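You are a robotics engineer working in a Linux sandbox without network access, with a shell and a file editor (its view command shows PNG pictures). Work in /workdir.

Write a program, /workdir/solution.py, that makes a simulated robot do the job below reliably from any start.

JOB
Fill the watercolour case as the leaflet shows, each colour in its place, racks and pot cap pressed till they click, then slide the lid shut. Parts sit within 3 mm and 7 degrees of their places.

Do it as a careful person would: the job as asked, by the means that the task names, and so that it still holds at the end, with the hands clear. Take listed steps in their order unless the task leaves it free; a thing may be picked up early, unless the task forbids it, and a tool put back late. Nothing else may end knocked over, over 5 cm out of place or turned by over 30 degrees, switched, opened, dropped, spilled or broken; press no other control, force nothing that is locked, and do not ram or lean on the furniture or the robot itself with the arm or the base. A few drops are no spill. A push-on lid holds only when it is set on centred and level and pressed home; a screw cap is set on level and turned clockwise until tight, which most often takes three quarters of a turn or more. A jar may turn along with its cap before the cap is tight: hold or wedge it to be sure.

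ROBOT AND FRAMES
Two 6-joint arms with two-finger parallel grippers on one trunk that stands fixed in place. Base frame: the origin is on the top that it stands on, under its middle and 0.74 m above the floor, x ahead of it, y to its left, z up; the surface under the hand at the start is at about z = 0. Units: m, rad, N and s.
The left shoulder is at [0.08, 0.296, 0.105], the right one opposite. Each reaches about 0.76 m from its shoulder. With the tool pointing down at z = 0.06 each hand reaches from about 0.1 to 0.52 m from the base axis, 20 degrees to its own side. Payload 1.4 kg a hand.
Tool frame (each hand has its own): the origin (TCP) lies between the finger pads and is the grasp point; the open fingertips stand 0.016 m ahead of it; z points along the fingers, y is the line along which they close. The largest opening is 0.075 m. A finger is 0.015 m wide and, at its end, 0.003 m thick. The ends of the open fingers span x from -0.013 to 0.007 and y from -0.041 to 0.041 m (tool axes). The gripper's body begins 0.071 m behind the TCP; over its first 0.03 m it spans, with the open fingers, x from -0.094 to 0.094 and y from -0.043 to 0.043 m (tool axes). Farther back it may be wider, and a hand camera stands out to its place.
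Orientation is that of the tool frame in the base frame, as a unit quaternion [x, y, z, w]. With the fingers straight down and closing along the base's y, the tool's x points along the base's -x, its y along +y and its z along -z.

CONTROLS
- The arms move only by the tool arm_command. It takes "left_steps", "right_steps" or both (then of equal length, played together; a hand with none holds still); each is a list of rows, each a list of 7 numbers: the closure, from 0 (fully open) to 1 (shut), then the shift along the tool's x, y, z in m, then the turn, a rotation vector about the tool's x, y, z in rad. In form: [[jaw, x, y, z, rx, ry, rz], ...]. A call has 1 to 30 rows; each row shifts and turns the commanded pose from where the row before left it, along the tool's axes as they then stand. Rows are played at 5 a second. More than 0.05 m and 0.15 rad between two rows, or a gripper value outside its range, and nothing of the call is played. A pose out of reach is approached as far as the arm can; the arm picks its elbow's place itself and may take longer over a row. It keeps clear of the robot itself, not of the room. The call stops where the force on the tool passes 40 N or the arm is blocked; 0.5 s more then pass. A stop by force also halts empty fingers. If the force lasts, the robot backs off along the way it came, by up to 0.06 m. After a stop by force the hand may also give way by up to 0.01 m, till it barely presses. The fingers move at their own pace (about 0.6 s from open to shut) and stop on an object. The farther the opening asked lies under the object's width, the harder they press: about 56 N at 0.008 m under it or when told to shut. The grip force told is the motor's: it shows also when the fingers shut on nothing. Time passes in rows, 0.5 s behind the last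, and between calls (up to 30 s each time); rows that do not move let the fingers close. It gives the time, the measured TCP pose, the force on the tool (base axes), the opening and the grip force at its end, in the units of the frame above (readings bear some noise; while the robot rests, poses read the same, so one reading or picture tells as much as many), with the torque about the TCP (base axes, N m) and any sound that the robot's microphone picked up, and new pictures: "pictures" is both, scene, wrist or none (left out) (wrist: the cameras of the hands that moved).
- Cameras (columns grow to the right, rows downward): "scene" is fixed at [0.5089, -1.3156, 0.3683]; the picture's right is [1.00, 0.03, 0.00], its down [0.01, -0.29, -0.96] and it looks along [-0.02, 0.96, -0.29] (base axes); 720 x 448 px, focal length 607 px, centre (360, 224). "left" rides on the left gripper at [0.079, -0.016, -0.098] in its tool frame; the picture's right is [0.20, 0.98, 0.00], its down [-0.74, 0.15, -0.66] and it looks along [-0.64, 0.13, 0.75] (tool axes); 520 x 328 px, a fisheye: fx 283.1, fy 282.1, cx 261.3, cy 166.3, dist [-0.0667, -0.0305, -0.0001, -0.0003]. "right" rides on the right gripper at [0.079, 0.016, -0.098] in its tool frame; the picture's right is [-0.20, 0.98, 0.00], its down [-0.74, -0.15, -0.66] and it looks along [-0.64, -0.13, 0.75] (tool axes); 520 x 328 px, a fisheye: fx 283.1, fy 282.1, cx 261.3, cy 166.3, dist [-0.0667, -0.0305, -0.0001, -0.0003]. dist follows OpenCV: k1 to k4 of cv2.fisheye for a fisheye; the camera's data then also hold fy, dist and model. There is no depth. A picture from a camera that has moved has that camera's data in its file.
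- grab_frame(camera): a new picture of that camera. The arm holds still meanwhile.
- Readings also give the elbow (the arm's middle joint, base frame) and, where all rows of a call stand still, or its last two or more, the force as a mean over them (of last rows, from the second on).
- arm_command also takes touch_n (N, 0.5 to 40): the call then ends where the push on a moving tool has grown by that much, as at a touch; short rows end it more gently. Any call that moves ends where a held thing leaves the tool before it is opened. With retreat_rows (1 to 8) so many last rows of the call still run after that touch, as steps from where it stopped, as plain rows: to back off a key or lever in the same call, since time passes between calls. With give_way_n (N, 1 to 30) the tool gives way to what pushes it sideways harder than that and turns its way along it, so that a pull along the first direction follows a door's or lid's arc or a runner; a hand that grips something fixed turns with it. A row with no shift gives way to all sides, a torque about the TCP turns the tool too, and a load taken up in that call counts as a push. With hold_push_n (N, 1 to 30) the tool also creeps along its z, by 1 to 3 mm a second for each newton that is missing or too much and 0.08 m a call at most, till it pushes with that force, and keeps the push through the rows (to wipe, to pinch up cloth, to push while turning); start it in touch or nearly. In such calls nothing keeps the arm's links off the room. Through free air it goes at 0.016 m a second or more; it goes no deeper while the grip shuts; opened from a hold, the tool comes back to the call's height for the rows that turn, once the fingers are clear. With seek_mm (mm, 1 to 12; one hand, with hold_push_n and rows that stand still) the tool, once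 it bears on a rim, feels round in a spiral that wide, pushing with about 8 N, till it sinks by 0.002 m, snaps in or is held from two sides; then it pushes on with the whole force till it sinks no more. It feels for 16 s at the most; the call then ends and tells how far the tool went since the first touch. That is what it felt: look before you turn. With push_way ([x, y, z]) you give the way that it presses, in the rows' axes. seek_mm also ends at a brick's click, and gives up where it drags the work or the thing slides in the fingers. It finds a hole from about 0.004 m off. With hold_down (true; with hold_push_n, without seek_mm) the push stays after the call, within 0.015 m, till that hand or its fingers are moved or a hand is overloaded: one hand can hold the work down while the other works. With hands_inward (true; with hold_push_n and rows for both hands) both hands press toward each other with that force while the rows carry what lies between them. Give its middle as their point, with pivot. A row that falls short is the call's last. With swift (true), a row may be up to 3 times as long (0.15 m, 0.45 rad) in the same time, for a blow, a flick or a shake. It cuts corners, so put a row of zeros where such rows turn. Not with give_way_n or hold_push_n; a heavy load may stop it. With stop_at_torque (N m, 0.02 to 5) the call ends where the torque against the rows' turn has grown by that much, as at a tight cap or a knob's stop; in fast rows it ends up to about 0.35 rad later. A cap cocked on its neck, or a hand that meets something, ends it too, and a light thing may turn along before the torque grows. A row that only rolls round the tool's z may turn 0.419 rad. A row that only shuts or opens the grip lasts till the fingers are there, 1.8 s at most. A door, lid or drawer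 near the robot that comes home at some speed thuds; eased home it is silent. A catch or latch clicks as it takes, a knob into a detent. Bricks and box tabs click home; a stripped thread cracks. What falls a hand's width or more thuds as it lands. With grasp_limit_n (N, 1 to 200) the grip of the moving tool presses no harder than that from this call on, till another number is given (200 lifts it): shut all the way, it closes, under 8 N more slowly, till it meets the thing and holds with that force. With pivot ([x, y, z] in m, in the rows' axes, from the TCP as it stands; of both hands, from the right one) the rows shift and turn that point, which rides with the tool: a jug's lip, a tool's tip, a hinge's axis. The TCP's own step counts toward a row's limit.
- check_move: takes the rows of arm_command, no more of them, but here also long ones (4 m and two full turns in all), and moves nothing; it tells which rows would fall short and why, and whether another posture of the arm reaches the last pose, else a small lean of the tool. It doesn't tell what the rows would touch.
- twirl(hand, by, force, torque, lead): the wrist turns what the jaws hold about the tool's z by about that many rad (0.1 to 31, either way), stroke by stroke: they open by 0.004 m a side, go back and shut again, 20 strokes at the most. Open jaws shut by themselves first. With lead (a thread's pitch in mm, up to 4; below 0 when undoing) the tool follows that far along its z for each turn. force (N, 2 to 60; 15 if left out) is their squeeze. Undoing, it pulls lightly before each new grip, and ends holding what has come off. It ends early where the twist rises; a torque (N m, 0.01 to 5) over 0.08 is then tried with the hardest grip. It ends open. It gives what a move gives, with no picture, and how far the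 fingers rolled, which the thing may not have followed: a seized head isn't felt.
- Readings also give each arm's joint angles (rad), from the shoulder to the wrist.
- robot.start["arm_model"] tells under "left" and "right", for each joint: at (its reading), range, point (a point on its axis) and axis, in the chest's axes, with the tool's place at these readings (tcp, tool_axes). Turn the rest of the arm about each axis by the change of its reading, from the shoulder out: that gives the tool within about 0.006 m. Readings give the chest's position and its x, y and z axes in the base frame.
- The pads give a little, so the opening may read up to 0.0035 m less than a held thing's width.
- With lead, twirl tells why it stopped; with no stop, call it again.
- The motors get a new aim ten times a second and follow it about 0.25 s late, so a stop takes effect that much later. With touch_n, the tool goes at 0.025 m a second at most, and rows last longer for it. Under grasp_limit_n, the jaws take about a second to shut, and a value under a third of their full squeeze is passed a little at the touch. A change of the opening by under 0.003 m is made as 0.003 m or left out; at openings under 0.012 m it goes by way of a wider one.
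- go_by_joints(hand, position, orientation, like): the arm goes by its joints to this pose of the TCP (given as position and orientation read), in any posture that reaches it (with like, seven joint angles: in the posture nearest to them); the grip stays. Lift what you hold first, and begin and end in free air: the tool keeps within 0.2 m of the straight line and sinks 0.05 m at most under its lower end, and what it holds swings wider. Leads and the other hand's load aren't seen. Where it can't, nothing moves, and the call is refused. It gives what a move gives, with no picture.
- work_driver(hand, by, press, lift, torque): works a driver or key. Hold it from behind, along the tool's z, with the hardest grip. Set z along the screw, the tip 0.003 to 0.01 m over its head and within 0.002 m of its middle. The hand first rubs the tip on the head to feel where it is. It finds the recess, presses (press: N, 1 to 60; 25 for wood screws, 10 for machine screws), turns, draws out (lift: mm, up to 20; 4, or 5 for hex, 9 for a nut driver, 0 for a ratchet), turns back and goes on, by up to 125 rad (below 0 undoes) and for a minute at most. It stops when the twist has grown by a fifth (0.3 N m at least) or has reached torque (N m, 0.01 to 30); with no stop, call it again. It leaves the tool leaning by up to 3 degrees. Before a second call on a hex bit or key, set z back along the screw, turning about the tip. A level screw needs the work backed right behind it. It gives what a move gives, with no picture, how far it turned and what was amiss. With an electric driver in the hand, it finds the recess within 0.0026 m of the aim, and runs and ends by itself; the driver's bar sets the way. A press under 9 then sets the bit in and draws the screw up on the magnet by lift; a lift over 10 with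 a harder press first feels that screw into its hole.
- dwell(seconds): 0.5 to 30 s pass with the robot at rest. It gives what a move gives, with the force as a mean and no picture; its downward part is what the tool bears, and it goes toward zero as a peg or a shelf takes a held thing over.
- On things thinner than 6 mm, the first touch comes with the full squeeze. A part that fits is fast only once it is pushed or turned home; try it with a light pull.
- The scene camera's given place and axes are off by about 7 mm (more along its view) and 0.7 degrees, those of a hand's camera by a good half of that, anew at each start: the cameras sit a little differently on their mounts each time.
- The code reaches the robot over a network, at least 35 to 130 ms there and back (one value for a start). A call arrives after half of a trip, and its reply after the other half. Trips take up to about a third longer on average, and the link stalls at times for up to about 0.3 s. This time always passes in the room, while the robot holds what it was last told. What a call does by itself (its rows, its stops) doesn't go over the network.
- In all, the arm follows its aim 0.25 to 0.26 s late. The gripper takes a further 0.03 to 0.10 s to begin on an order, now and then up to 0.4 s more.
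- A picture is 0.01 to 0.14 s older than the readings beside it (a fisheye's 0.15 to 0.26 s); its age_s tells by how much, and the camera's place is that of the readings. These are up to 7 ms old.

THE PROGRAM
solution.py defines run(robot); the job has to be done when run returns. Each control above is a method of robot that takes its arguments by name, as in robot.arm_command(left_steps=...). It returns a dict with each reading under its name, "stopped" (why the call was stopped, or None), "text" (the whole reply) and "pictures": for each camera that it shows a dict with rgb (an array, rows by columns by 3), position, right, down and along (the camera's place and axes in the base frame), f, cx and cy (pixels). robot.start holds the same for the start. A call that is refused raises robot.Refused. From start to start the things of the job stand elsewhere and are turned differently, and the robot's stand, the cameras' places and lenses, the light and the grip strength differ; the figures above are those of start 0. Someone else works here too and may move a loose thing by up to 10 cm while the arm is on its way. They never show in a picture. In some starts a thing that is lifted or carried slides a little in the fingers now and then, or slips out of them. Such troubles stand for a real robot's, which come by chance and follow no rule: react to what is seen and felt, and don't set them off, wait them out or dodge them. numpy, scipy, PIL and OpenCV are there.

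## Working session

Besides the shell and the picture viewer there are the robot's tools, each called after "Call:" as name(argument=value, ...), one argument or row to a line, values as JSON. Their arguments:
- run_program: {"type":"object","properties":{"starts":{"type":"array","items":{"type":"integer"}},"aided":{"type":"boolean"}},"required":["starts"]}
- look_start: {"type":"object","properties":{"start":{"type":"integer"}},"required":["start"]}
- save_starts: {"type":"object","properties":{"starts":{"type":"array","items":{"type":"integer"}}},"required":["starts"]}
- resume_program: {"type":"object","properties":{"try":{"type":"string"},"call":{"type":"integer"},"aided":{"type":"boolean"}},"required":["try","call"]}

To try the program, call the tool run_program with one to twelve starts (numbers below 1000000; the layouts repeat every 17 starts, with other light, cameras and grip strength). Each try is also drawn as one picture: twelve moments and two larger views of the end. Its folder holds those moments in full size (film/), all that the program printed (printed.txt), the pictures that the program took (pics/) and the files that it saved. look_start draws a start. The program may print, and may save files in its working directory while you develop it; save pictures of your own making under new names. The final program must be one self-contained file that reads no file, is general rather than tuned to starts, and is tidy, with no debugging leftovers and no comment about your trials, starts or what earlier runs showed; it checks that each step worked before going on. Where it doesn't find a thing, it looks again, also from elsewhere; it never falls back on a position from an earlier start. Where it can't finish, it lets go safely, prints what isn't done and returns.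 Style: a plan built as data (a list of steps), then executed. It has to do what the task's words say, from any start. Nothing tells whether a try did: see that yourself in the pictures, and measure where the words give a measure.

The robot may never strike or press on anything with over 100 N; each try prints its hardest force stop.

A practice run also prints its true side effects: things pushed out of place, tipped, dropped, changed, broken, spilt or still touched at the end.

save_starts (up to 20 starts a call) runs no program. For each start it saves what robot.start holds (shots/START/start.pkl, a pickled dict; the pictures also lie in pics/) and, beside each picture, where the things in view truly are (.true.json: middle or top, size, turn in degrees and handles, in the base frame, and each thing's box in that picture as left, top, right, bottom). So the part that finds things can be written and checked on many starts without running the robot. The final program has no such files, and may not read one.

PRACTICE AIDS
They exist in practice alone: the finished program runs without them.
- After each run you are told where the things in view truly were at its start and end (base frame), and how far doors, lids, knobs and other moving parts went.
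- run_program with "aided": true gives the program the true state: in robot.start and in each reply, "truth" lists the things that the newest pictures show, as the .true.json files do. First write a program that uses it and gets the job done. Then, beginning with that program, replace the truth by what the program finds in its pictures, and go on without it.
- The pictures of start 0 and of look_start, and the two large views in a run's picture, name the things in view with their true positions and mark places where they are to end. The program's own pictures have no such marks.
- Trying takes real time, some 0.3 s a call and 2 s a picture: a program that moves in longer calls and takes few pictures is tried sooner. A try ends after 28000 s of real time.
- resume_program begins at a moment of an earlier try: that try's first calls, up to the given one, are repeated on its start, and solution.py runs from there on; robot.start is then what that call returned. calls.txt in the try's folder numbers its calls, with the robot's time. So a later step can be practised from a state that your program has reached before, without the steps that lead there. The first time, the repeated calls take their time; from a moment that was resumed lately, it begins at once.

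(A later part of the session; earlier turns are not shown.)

```bash
cd /workdir && cat > x15.py <<'E'
RESUME = ('039', 'placed')
def lidoff(arm, case):
    T = inv(case) @ arm.tool @ arm.hold @ shift(-MM * LID[0])
    if T[0, 0] < 0: T = inv(case) @ arm.tool @ arm.hold @ rot_z(np.pi) @ shift(-MM * LID[0])
    return between(shift(0, 0, MM * GROOVE[0]), T)
def experiment(w):
    global QUIET
    QUIET = True
    room = w.room; L, arm = room.arms
    L.opening = 0
    room.travel(L, np.array([-1.5219, -0.9531,  2.8492,  0.7058,  1.1912,  1.6915]), still=2)
    room.look(L); w.busy = arm
    lid = pick(w, 'lid')
    grasp = [g for g in across((0, 0, 12), (0, 0, 1), 14, (-15,), rot_z(np.pi))][0]
    starts = [lid.T @ S for S in lid.kind.symmetry]
    slack = [arm.slack(inverse(arm.root, T @ grasp.T)) for T in starts]
    w.take(lid, Move(arm, grasp, starts[np.argmax(slack)], None, True))
    w.spot_held(arm, room.look(arm))
    w.go(arm, room.case.T @ lid_at(140, 0, 40) @ inv(arm.hold))
    checkpoint(w, 'lid')
    for trial in range(2):
        arm.glide(room.case.T @ lid_at(20, 0, 30) @ inv(arm.hold), pace=0.025, still=2)
        view = room.look(arm); w.spot_held(arm, view); case = w.spot_case(view)
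        def to(*stations, **k):
            arm.glide(*(case @ lid_at(*s) @ inv(arm.hold) for s in stations), **k)
            note('at', stations[-1][:3], lidoff(arm, case), arm.force, truth('lid'))
        to((140, 0, 30), (140, 0, 3, NOSE_UP), (133, 0, 3, NOSE_UP), still=2); room.look(L)
        to((125, 0, 3, NOSE_UP), pace=0.005, still=2); room.look(L)
        to((121, 0, -3, NOSE_UP), pace=0.003, still=2); room.look(L)
        to((115, 0, -2, NOSE_UP / 3), pace=0.003, still=2); room.look(L)
        to((105, 0, 0, 0), pace=0.005, still=2); room.look(L)
        to((145, 0, 0), (145, 0, 30))
E
./build.sh dev.py x15.py
```

```text
(no output)
```

Call:
resume_program(
  try="039_start9",
  call=430,
  aided=true,
)

```text
start 9: the program ran to its end; ended at 900 s after 39 calls; force stops 0; side effects: paints lid is still touched; picture: runs/040_start9/film.png
truly, at the start (base frame, m): watercolour case middle [0.352, 0.247, 0.026], turned 31.0 degrees; paint pan middle [0.197, 0.564, 0.012], turned -104.0 degrees; paint pan middle [0.349, 0.553, 0.013], turned 13.0 degrees; paint pan middle [0.203, 0.408, 0.013], turned 91.0 degrees; paint pan middle [0.376, 0.617, 0.013], turned -70.0 degrees; paint pan middle [0.272, 0.468, 0.013], turned -49.0 degrees; paint pan middle [0.508, 0.417, 0.013], turned -50.0 degrees; paint pan middle [0.204, 0.655, 0.013], turned -19.0 degrees; paint pan middle [0.453, 0.657, 0.013], turned -177.0 degrees; paint pan middle [0.132, 0.432, 0.007], turned -85.0 degrees; paint pan middle [0.407, 0.492, 0.013], turned -74.0 degrees; mixing well middle [0.254, -0.013, 0.015], turned 78.0 degrees; mixing well middle [0.117, -0.051, 0.009], turned 151.0 degrees; rinsing pot middle [0.131, -0.177, 0.012], turned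 52.0 degrees; travel brush middle [0.307, -0.071, 0.018], turned -90.0 degrees; sliding lid middle [0.433, -0.031, 0.025], turned 89.0 degrees
truly, at the end (base frame, m): watercolour case middle [0.251, 0.219, 0.026], turned -102.0 degrees; paint pan middle [0.29, 0.278, 0.021], turned -102.0 degrees; paint pan middle [0.285, 0.254, 0.021], turned -102.0 degrees; paint pan middle [0.28, 0.231, 0.021], turned 78.0 degrees; paint pan middle [0.275, 0.208, 0.021], turned 78.0 degrees; travel brush middle [0.259, 0.256, 0.031], turned -102.0 degrees; sliding lid middle [0.196, -0.048, 0.079], turned 78.0 degrees; pan rack middle [0.285, 0.254, 0.015], turned -102.0 degrees; pot cap middle [0.261, 0.132, 0.035], turned 0.0 degrees; parts board middle [0.355, -0.07, 0.01], turned -90.0 degrees; parts board middle [0.355, 0.53, 0.003], turned -90.0 degrees; leaflet middle [0.635, 0.23, 0.133], turned -90.0 degrees
```

```bash
cd /workdir && cat runs/040_start9/notes.txt | tail -22; python - <<'E'
from vw import *
V,_=views_of('040');print(list(V))
K=[c for c in V if V[c].e['arm']=='left']
ims=[]
for c in K[:9]:
    im=canvas(V[c],1.6,.6)[:420,120:720].copy();cv2.putText(im,str(c),(4,16),0,.55,(0,255,255),2);ims.append(im)
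sheet(ims,3)
E
```

```text
437 spot lid None ['0.90'] [0.5 -1.8 -1.5 | -0.1 0.0 -0.3]
437 miss [0.0 2.0 2.9 | 0.3 -0.2 -0.2]
438 miss [-0.1 -0.3 -0.7 | 0.1 -0.0 0.1]
439 gap 13.4 58.9 [-0.2 -0.3 -1. ]
441 held score 0.87 n 192 [-2.2 0.0 -1.2 | -0.1 -0.2 -0.1]
443 CHECKPOINT lid
445 held score 0.93 n 173 [-1.7 -0.1 0.3 | -0.1 -0.0 0.1]
445 case score 0.52 n 205 [0.2 1.1 -0.9 | -0.7 0.3 0.5]
446 at (133, 0, 3) [137.1 -2.2 -4.4 | -0.0 3.7 -0.1] [-0.8 -3.4 -2.6] T(260.4 1.2 39.0 y0 t3)
448 at (125, 0, 3) [130.3 -1.3 -3.8 | -0.3 4.0 0.0] [-1.4 -3.3 -3.5] T(253.0 2.7 38.0 y0 t3)
450 at (121, 0, -3) [129.2 -2.8 -11.9 | -0.8 3.2 -0.3] [-0.8 -4.3 -2. ] T(251.6 -0.7 32.0 y0 t3)
452 at (115, 0, -2) [128.3 -4.2 -13.4 | -0.9 -0.9 -0.1] [-1.9 -5.3 -2.1] T(250.9 -1.9 40.0 y0 t2)
454 at (105, 0, 0) [128.5 -4.6 -16.4 | -1.0 -4.8 -0.1] [-2.  -5.8 -2.7] T(249.9 -2.1 45.0 y0 t6)
456 at (145, 0, 30) [147.3 -0.6 26.6 | -0.1 -0.6 0.1] [-0.1  0.3 -3.7] T(268.5 1.9 78.0 y0 t1)
458 held score 0.95 n 173 [0.1 -0.2 -0.1 | -0.2 -0.0 0.1]
458 case score 0.62 n 187 [1.0 -2.4 4.4 | 0.4 -0.1 -0.3]
459 at (133, 0, 3) [137.3 -3.6 -3.8 | -0.1 3.6 0.0] [-0.3 -2.9 -2.9] T(262.8 -0.4 40.0 y0 t4)
461 at (125, 0, 3) [130.3 -0.1 -1.9 | -0.1 3.9 -0.1] [-2.2 -3.4 -3.1] T(256.1 2.3 41.0 y0 t4)
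463 at (121, 0, -3) [126.8 -1.3 -9.1 | -0.3 3.6 0.0] [-1.  -4.  -2.5] T(252.4 0.5 35.0 y0 t4)
465 at (115, 0, -2) [125.8 -3.0 -11.2 | -0.5 -0.6 0.1] [-1.8 -4.6 -1.7] T(251.6 -0.7 42.0 y0 t0)
467 at (105, 0, 0) [125.8 -4.5 -13.7 | -0.9 -4.3 0.1] [-1.6 -6.7 -1.8] T(250.9 -1.9 47.0 y0 t4)
469 at (145, 0, 30) [147.2 0.1 26.3 | -0.2 -0.6 -0.1] [-1.4 -0.3 -3.5] T(271.6 1.5 79.0 y0 t0)
[433, 435, 437, 441, 443, 445, 447, 449, 451, 453, 455, 458, 460, 462, 464, 466, 468]
```

View /workdir/pics/a.png

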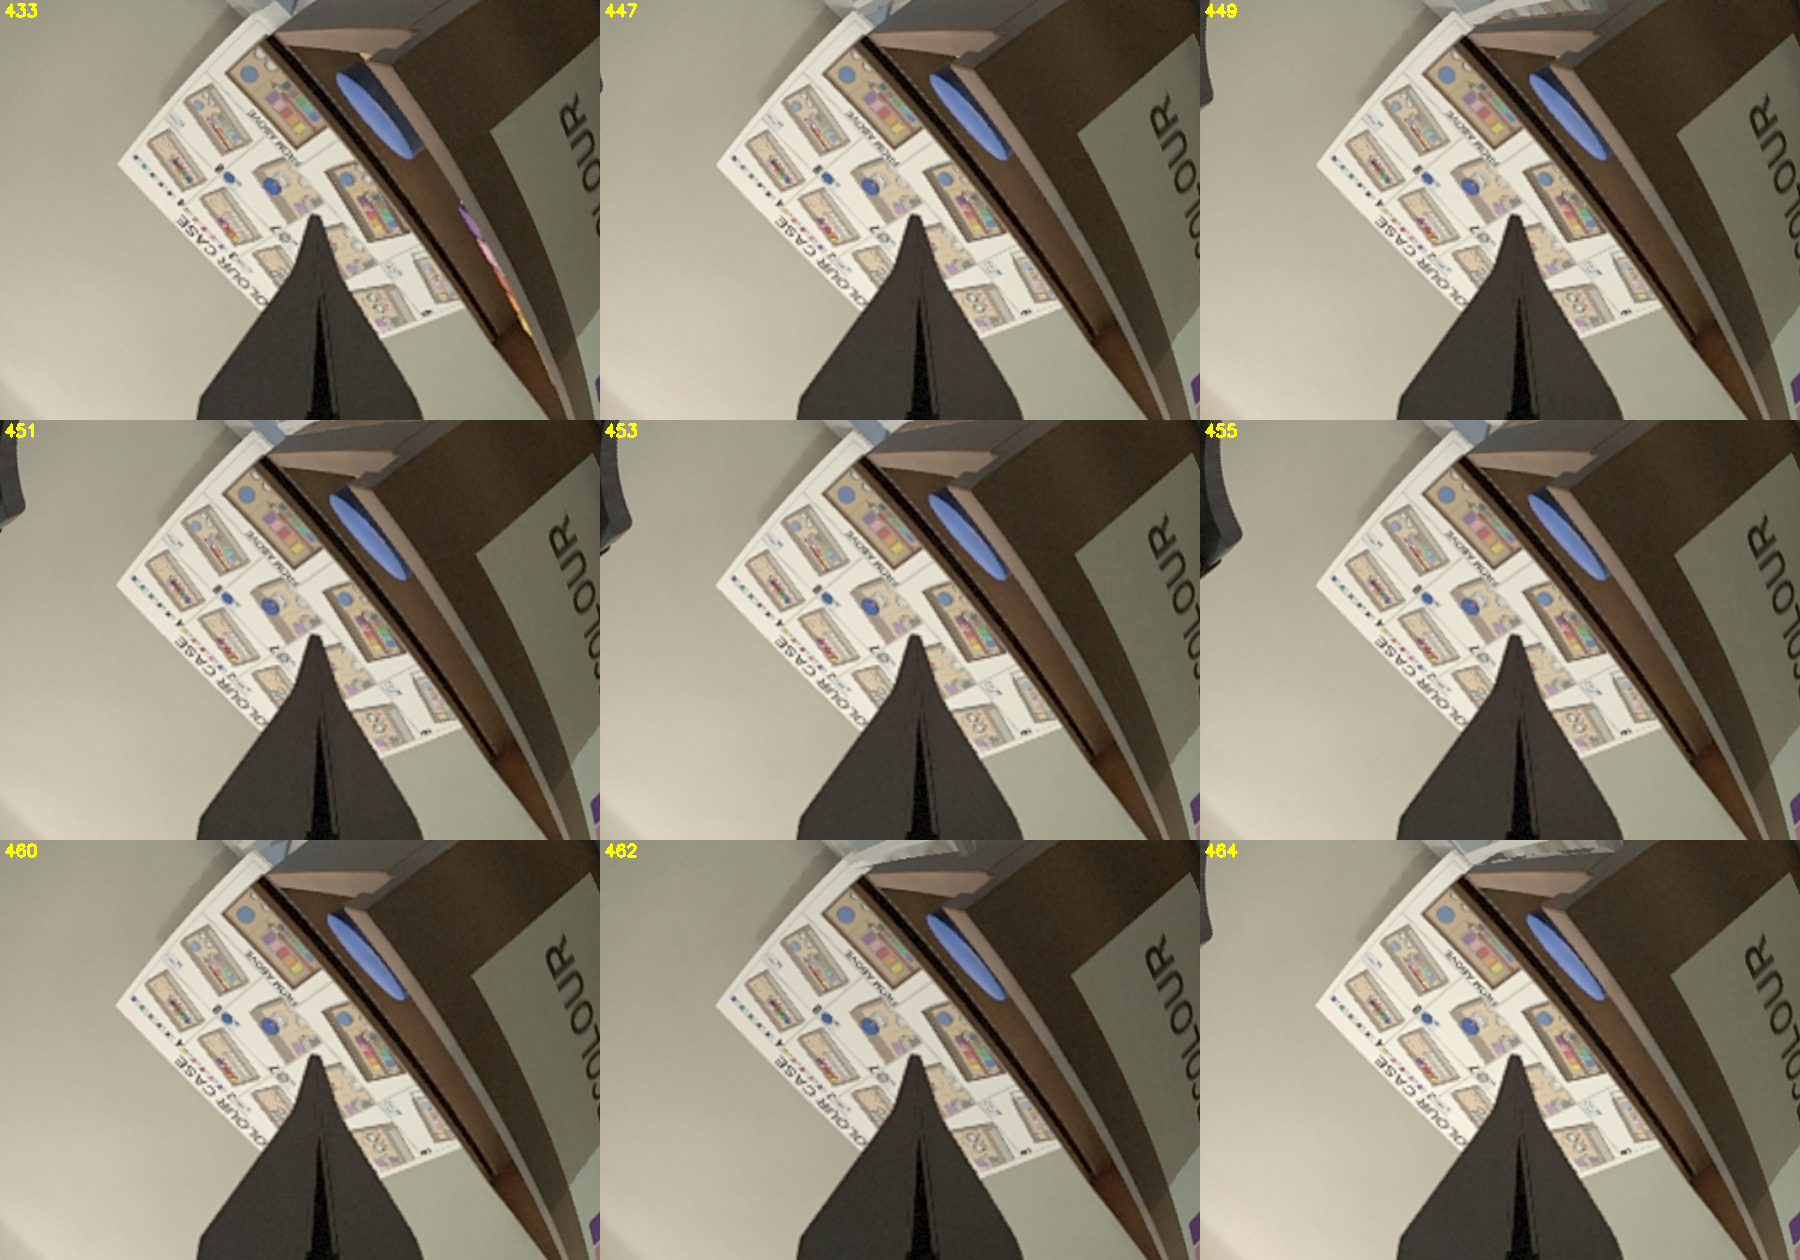

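```bash
cd /workdir && python - <<'E'
from dl import *
V,L=views_of('040')
ims=[]
for c in (445,458):
    v=V[c];im=canvas(v,1.8,.7);ims.append(im.copy())
    overlay(im,v,case_wire,v.e['case'],1.8,(0,255,255));overlay(im,v,lid_wire,v.tool@v.e['hold'],1.8,(255,0,255));ims.append(im)
sheet(ims[:2],2)
import pickle
T=[t for e in pickle.load(open('runs/039_start9/log.pkl','rb'))['log'] if e[0]==430 for t in e[3]['truth']]
print([(t['name'],t['centre']) for t in T])
E
```

```text
[('watercolour case', [0.251, 0.219, 0.026]), ('paint pan', [0.295, 0.302, 0.021]), ('paint pan', [0.29, 0.278, 0.021]), ('paint pan', [0.285, 0.254, 0.021]), ('paint pan', [0.28, 0.231, 0.021]), ('paint pan', [0.275, 0.208, 0.021]), ('paint pan', [0.244, 0.312, 0.021]), ('paint pan', [0.239, 0.289, 0.021]), ('paint pan', [0.234, 0.265, 0.021]), ('paint pan', [0.229, 0.241, 0.021]), ('paint pan', [0.225, 0.218, 0.021]), ('mixing well', [0.209, 0.162, 0.021]), ('mixing well', [0.201, 0.125, 0.021]), ('rinsing pot', [0.261, 0.132, 0.024]), ('travel brush', [0.259, 0.256, 0.031]), ('sliding lid', [0.433, -0.033, 0.025])]
```

View /workdir/pics/a.png

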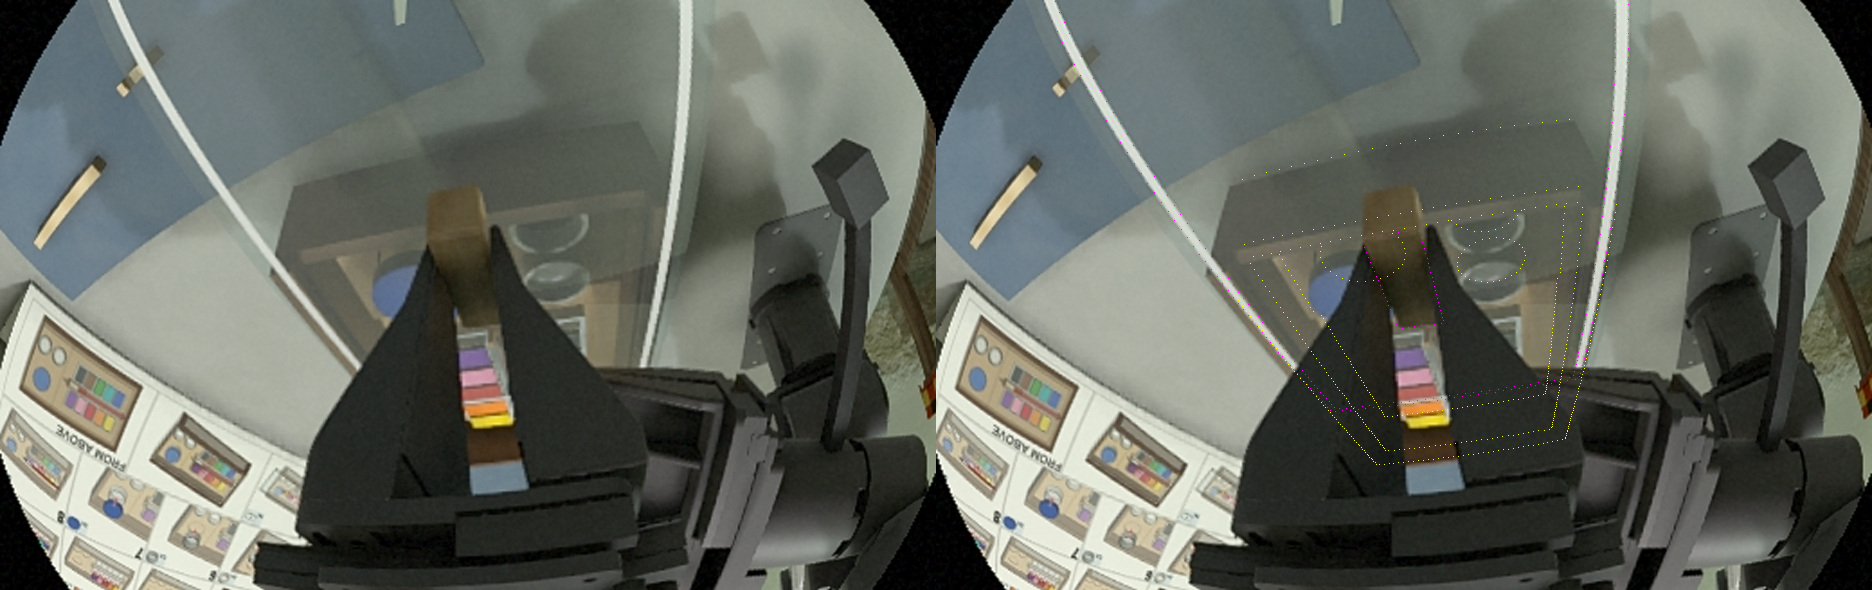

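```bash
cd /workdir && mkdir -p bak/3 && cp -r src dev.py build.sh x*.py bak/3/ && ls && wc -l src/*.py && cat build.sh && cat dev.py
```

```text
bak
base.py
build.sh
cal.pkl
cal0.pkl
cal1.pkl
cal10.pkl
cal11.pkl
cal12.pkl
cal13.pkl
cal14.pkl
cal15.pkl
cal16.pkl
cal2.pkl
cal3.pkl
cal4.pkl
cal5.pkl
cal6.pkl
cal7.pkl
cal8.pkl
cal9.pkl
chk2.pkl
chk3.pkl
dbg.py
dbg2.py
dev.py
dl.py
ex6.py
fake.py
fr.pkl
fr0.pkl
fr17.pkl
fr34.pkl
holds.pkl
lib.py
lst.py
mp.py
o1
o2
old
pics
room0.pkl
room1.pkl
room10.pkl
room11.pkl
room12.pkl
room13.pkl
room14.pkl
room15.pkl
room16.pkl
room2.pkl
room3.pkl
room4.pkl
room5.pkl
room6.pkl
room7.pkl
room8.pkl
room9.pkl
runs
shots
solution.py
src
start0
survey.pkl
t10.py
t15.py
t18.py
t19.py
t20.py
t21.py
t22.py
t23.py
t24.py
t25.py
t26.py
t27.py
t28.py
t29.py
t30.py
t31.py
t32.py
t33.py
t34.py
t35.py
t36.py
t37.py
t38.py
t39.py
t40.py
t41.py
t42.py
t43.py
t44.py
t45.py
t46.py
t47.py
t48.py
t49.py
t7.py
vw.py
x1.py
x10.py
x11.py
x12.py
x13.py
x14.py
x15.py
x2.py
x3.py
x4.py
x5.py
x6.py
x7.py
x8.py
x9.py
   236 src/a_geometry.py
   430 src/b_vision.py
   127 src/c_scene.py
   180 src/d_arm.py
    92 src/e_calibration.py
   140 src/f_parts.py
   161 src/g_room.py
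    91 src/h_survey.py
   105 src/i_find.py
   143 src/j_grasps.py
    91 src/j_slides.py
   341 src/k_worker.py
    13 src/l_plan.py
  2150 total
#!/bin/bash
# build.sh [extra files]: lib.py = all of src; solution.py = src + extras
cd /workdir; cat src/*.py > lib.py; cat src/*.py "$@" > solution.py


# ================================================================ development harness
import pickle, io, glob as _glob, traceback, time as _time
np.set_printoptions(precision=1, suppress=True, linewidth=200)
QUIET = False
class Spy:
    def __init__(s, robot, count=0):
        s.robot, s.count, s.log, s.start, s.Refused, s.views = robot, count, [], robot.start, robot.Refused, []
    def __getattr__(s, name):
        def call(**k):
            s.count += 1
            r = getattr(s.robot, name)(**k)
            s.log.append((s.count, name, {a: b for a, b in k.items() if 'steps' not in a}, {a: b for a, b in r.items() if a != 'pictures'}))
            extra = [l for l in r['text'].split('\n') if not l.startswith(('left_', 'right_', 'chest', 'clock')) and 'joints allow' not in l]
            if name != 'grab_frame' and extra: note('  >>', ' | '.join(extra)[:300])
            return r
        return call
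SPY = None
LINES = []
def note(*items):
    def show(x):
        if isinstance(x, np.ndarray) and x.shape == (6,): return '[%.1f %.1f %.1f | %.1f %.1f %.1f]' % (*(x[:3] / MM), *(x[3:] / DEG))
        return str(x)
    line = ' '.join([str(SPY.count if SPY else '')] + [show(x) for x in items])
    LINES.append(line)
    if not QUIET: print(line)
def _shared():
    out = {n: v for n, v in globals().items() if isinstance(v, (type, Kind, type(note))) and getattr(v, '__module__', None) == note.__module__}
    out['SPY'] = SPY
    return out
def dump(obj, path):
    names = {id(v): n for n, v in _shared().items() if v is not None}
    class P(pickle.Pickler):
        def persistent_id(s, o): return names.get(id(o))
    with open(path, 'wb') as f: P(f).dump(obj)
def undump(path):
    class U(pickle.Unpickler):
        def persistent_load(s, n): return globals()[n]
    with open(path, 'rb') as f: return U(f).load()
def checkpoint(w, name):
    dump((SPY.count, w), f'ck_{name}.pkl'); note('CHECKPOINT', name)
_look = Room.look
def _spied_look(room, arm):
    v = _look(room, arm)
    if SPY is not None and room.case is not None:
        SPY.views.append(dict(call=SPY.count, rgb=v.rgb, T=v.T, tool=v.tool, gap=v.gap, arm=arm.name, blocked=np.packbits(v.blocked), gain=v.gain, focal=v.focal, centre=v.centre, dist=v.dist,
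                              case=room.case.T, parts=[(p.kind.name, p.T, p.colour) for p in room.parts], hold=arm.hold, held=arm.held and arm.held.kind.name))
    return v
Room.look = _spied_look
def run(robot):
    global SPY
    SPY = Spy(robot)
    try:
        if RESUME:
            SPY.count, w = undump(_glob.glob('/workdir/runs/%s*/ck_%s.pkl' % RESUME)[0])
        else:
            w = Worker(SPY)
        experiment(w)
    except Exception:
        print(" | ".join(l.strip() for l in traceback.format_exc(limit=-4).split("\n")[1:] if "~" not in l and "^" not in l)[-600:])
    finally:
        pickle.dump(dict(log=SPY.log, views=SPY.views), open('log.pkl', 'wb')); open('notes.txt', 'w').write('\n'.join(LINES) + '\n')
def pick(w, name, colour=None, k=0):
    return [p for p in w.room.parts if p.kind.name == name and (colour is None or p.colour == colour)][k]
def truth(name, near=None):
    """the true place of a thing in the case's frame (mm), from the latest reply that lists both"""
    L = [e[3]['truth'] for e in SPY.log if e[3].get('truth')]
    if not L: return None
    cases = [t for l in L for t in l if t['name'] == 'watercolour case']
    if not cases: return None
    C = flat(*cases[-1]['centre'][:2], cases[-1]['yaw'] * DEG)
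    out = [(apply(inv(C), np.array(t['centre'])) / MM, wrap(t['yaw'] - cases[-1]['yaw'], 180), t['tilt']) for t in L[-1] if name in t['name']]
    if near is not None: out = sorted(out, key=lambda o: norm(o[0][:2] - np.array(near)[:2]))[:1]
    return ' '.join('T(%.1f %.1f %.1f y%d t%d)' % (*(o[0] - (0 if near is None else np.array(near))), o[1], o[2]) for o in out)
```

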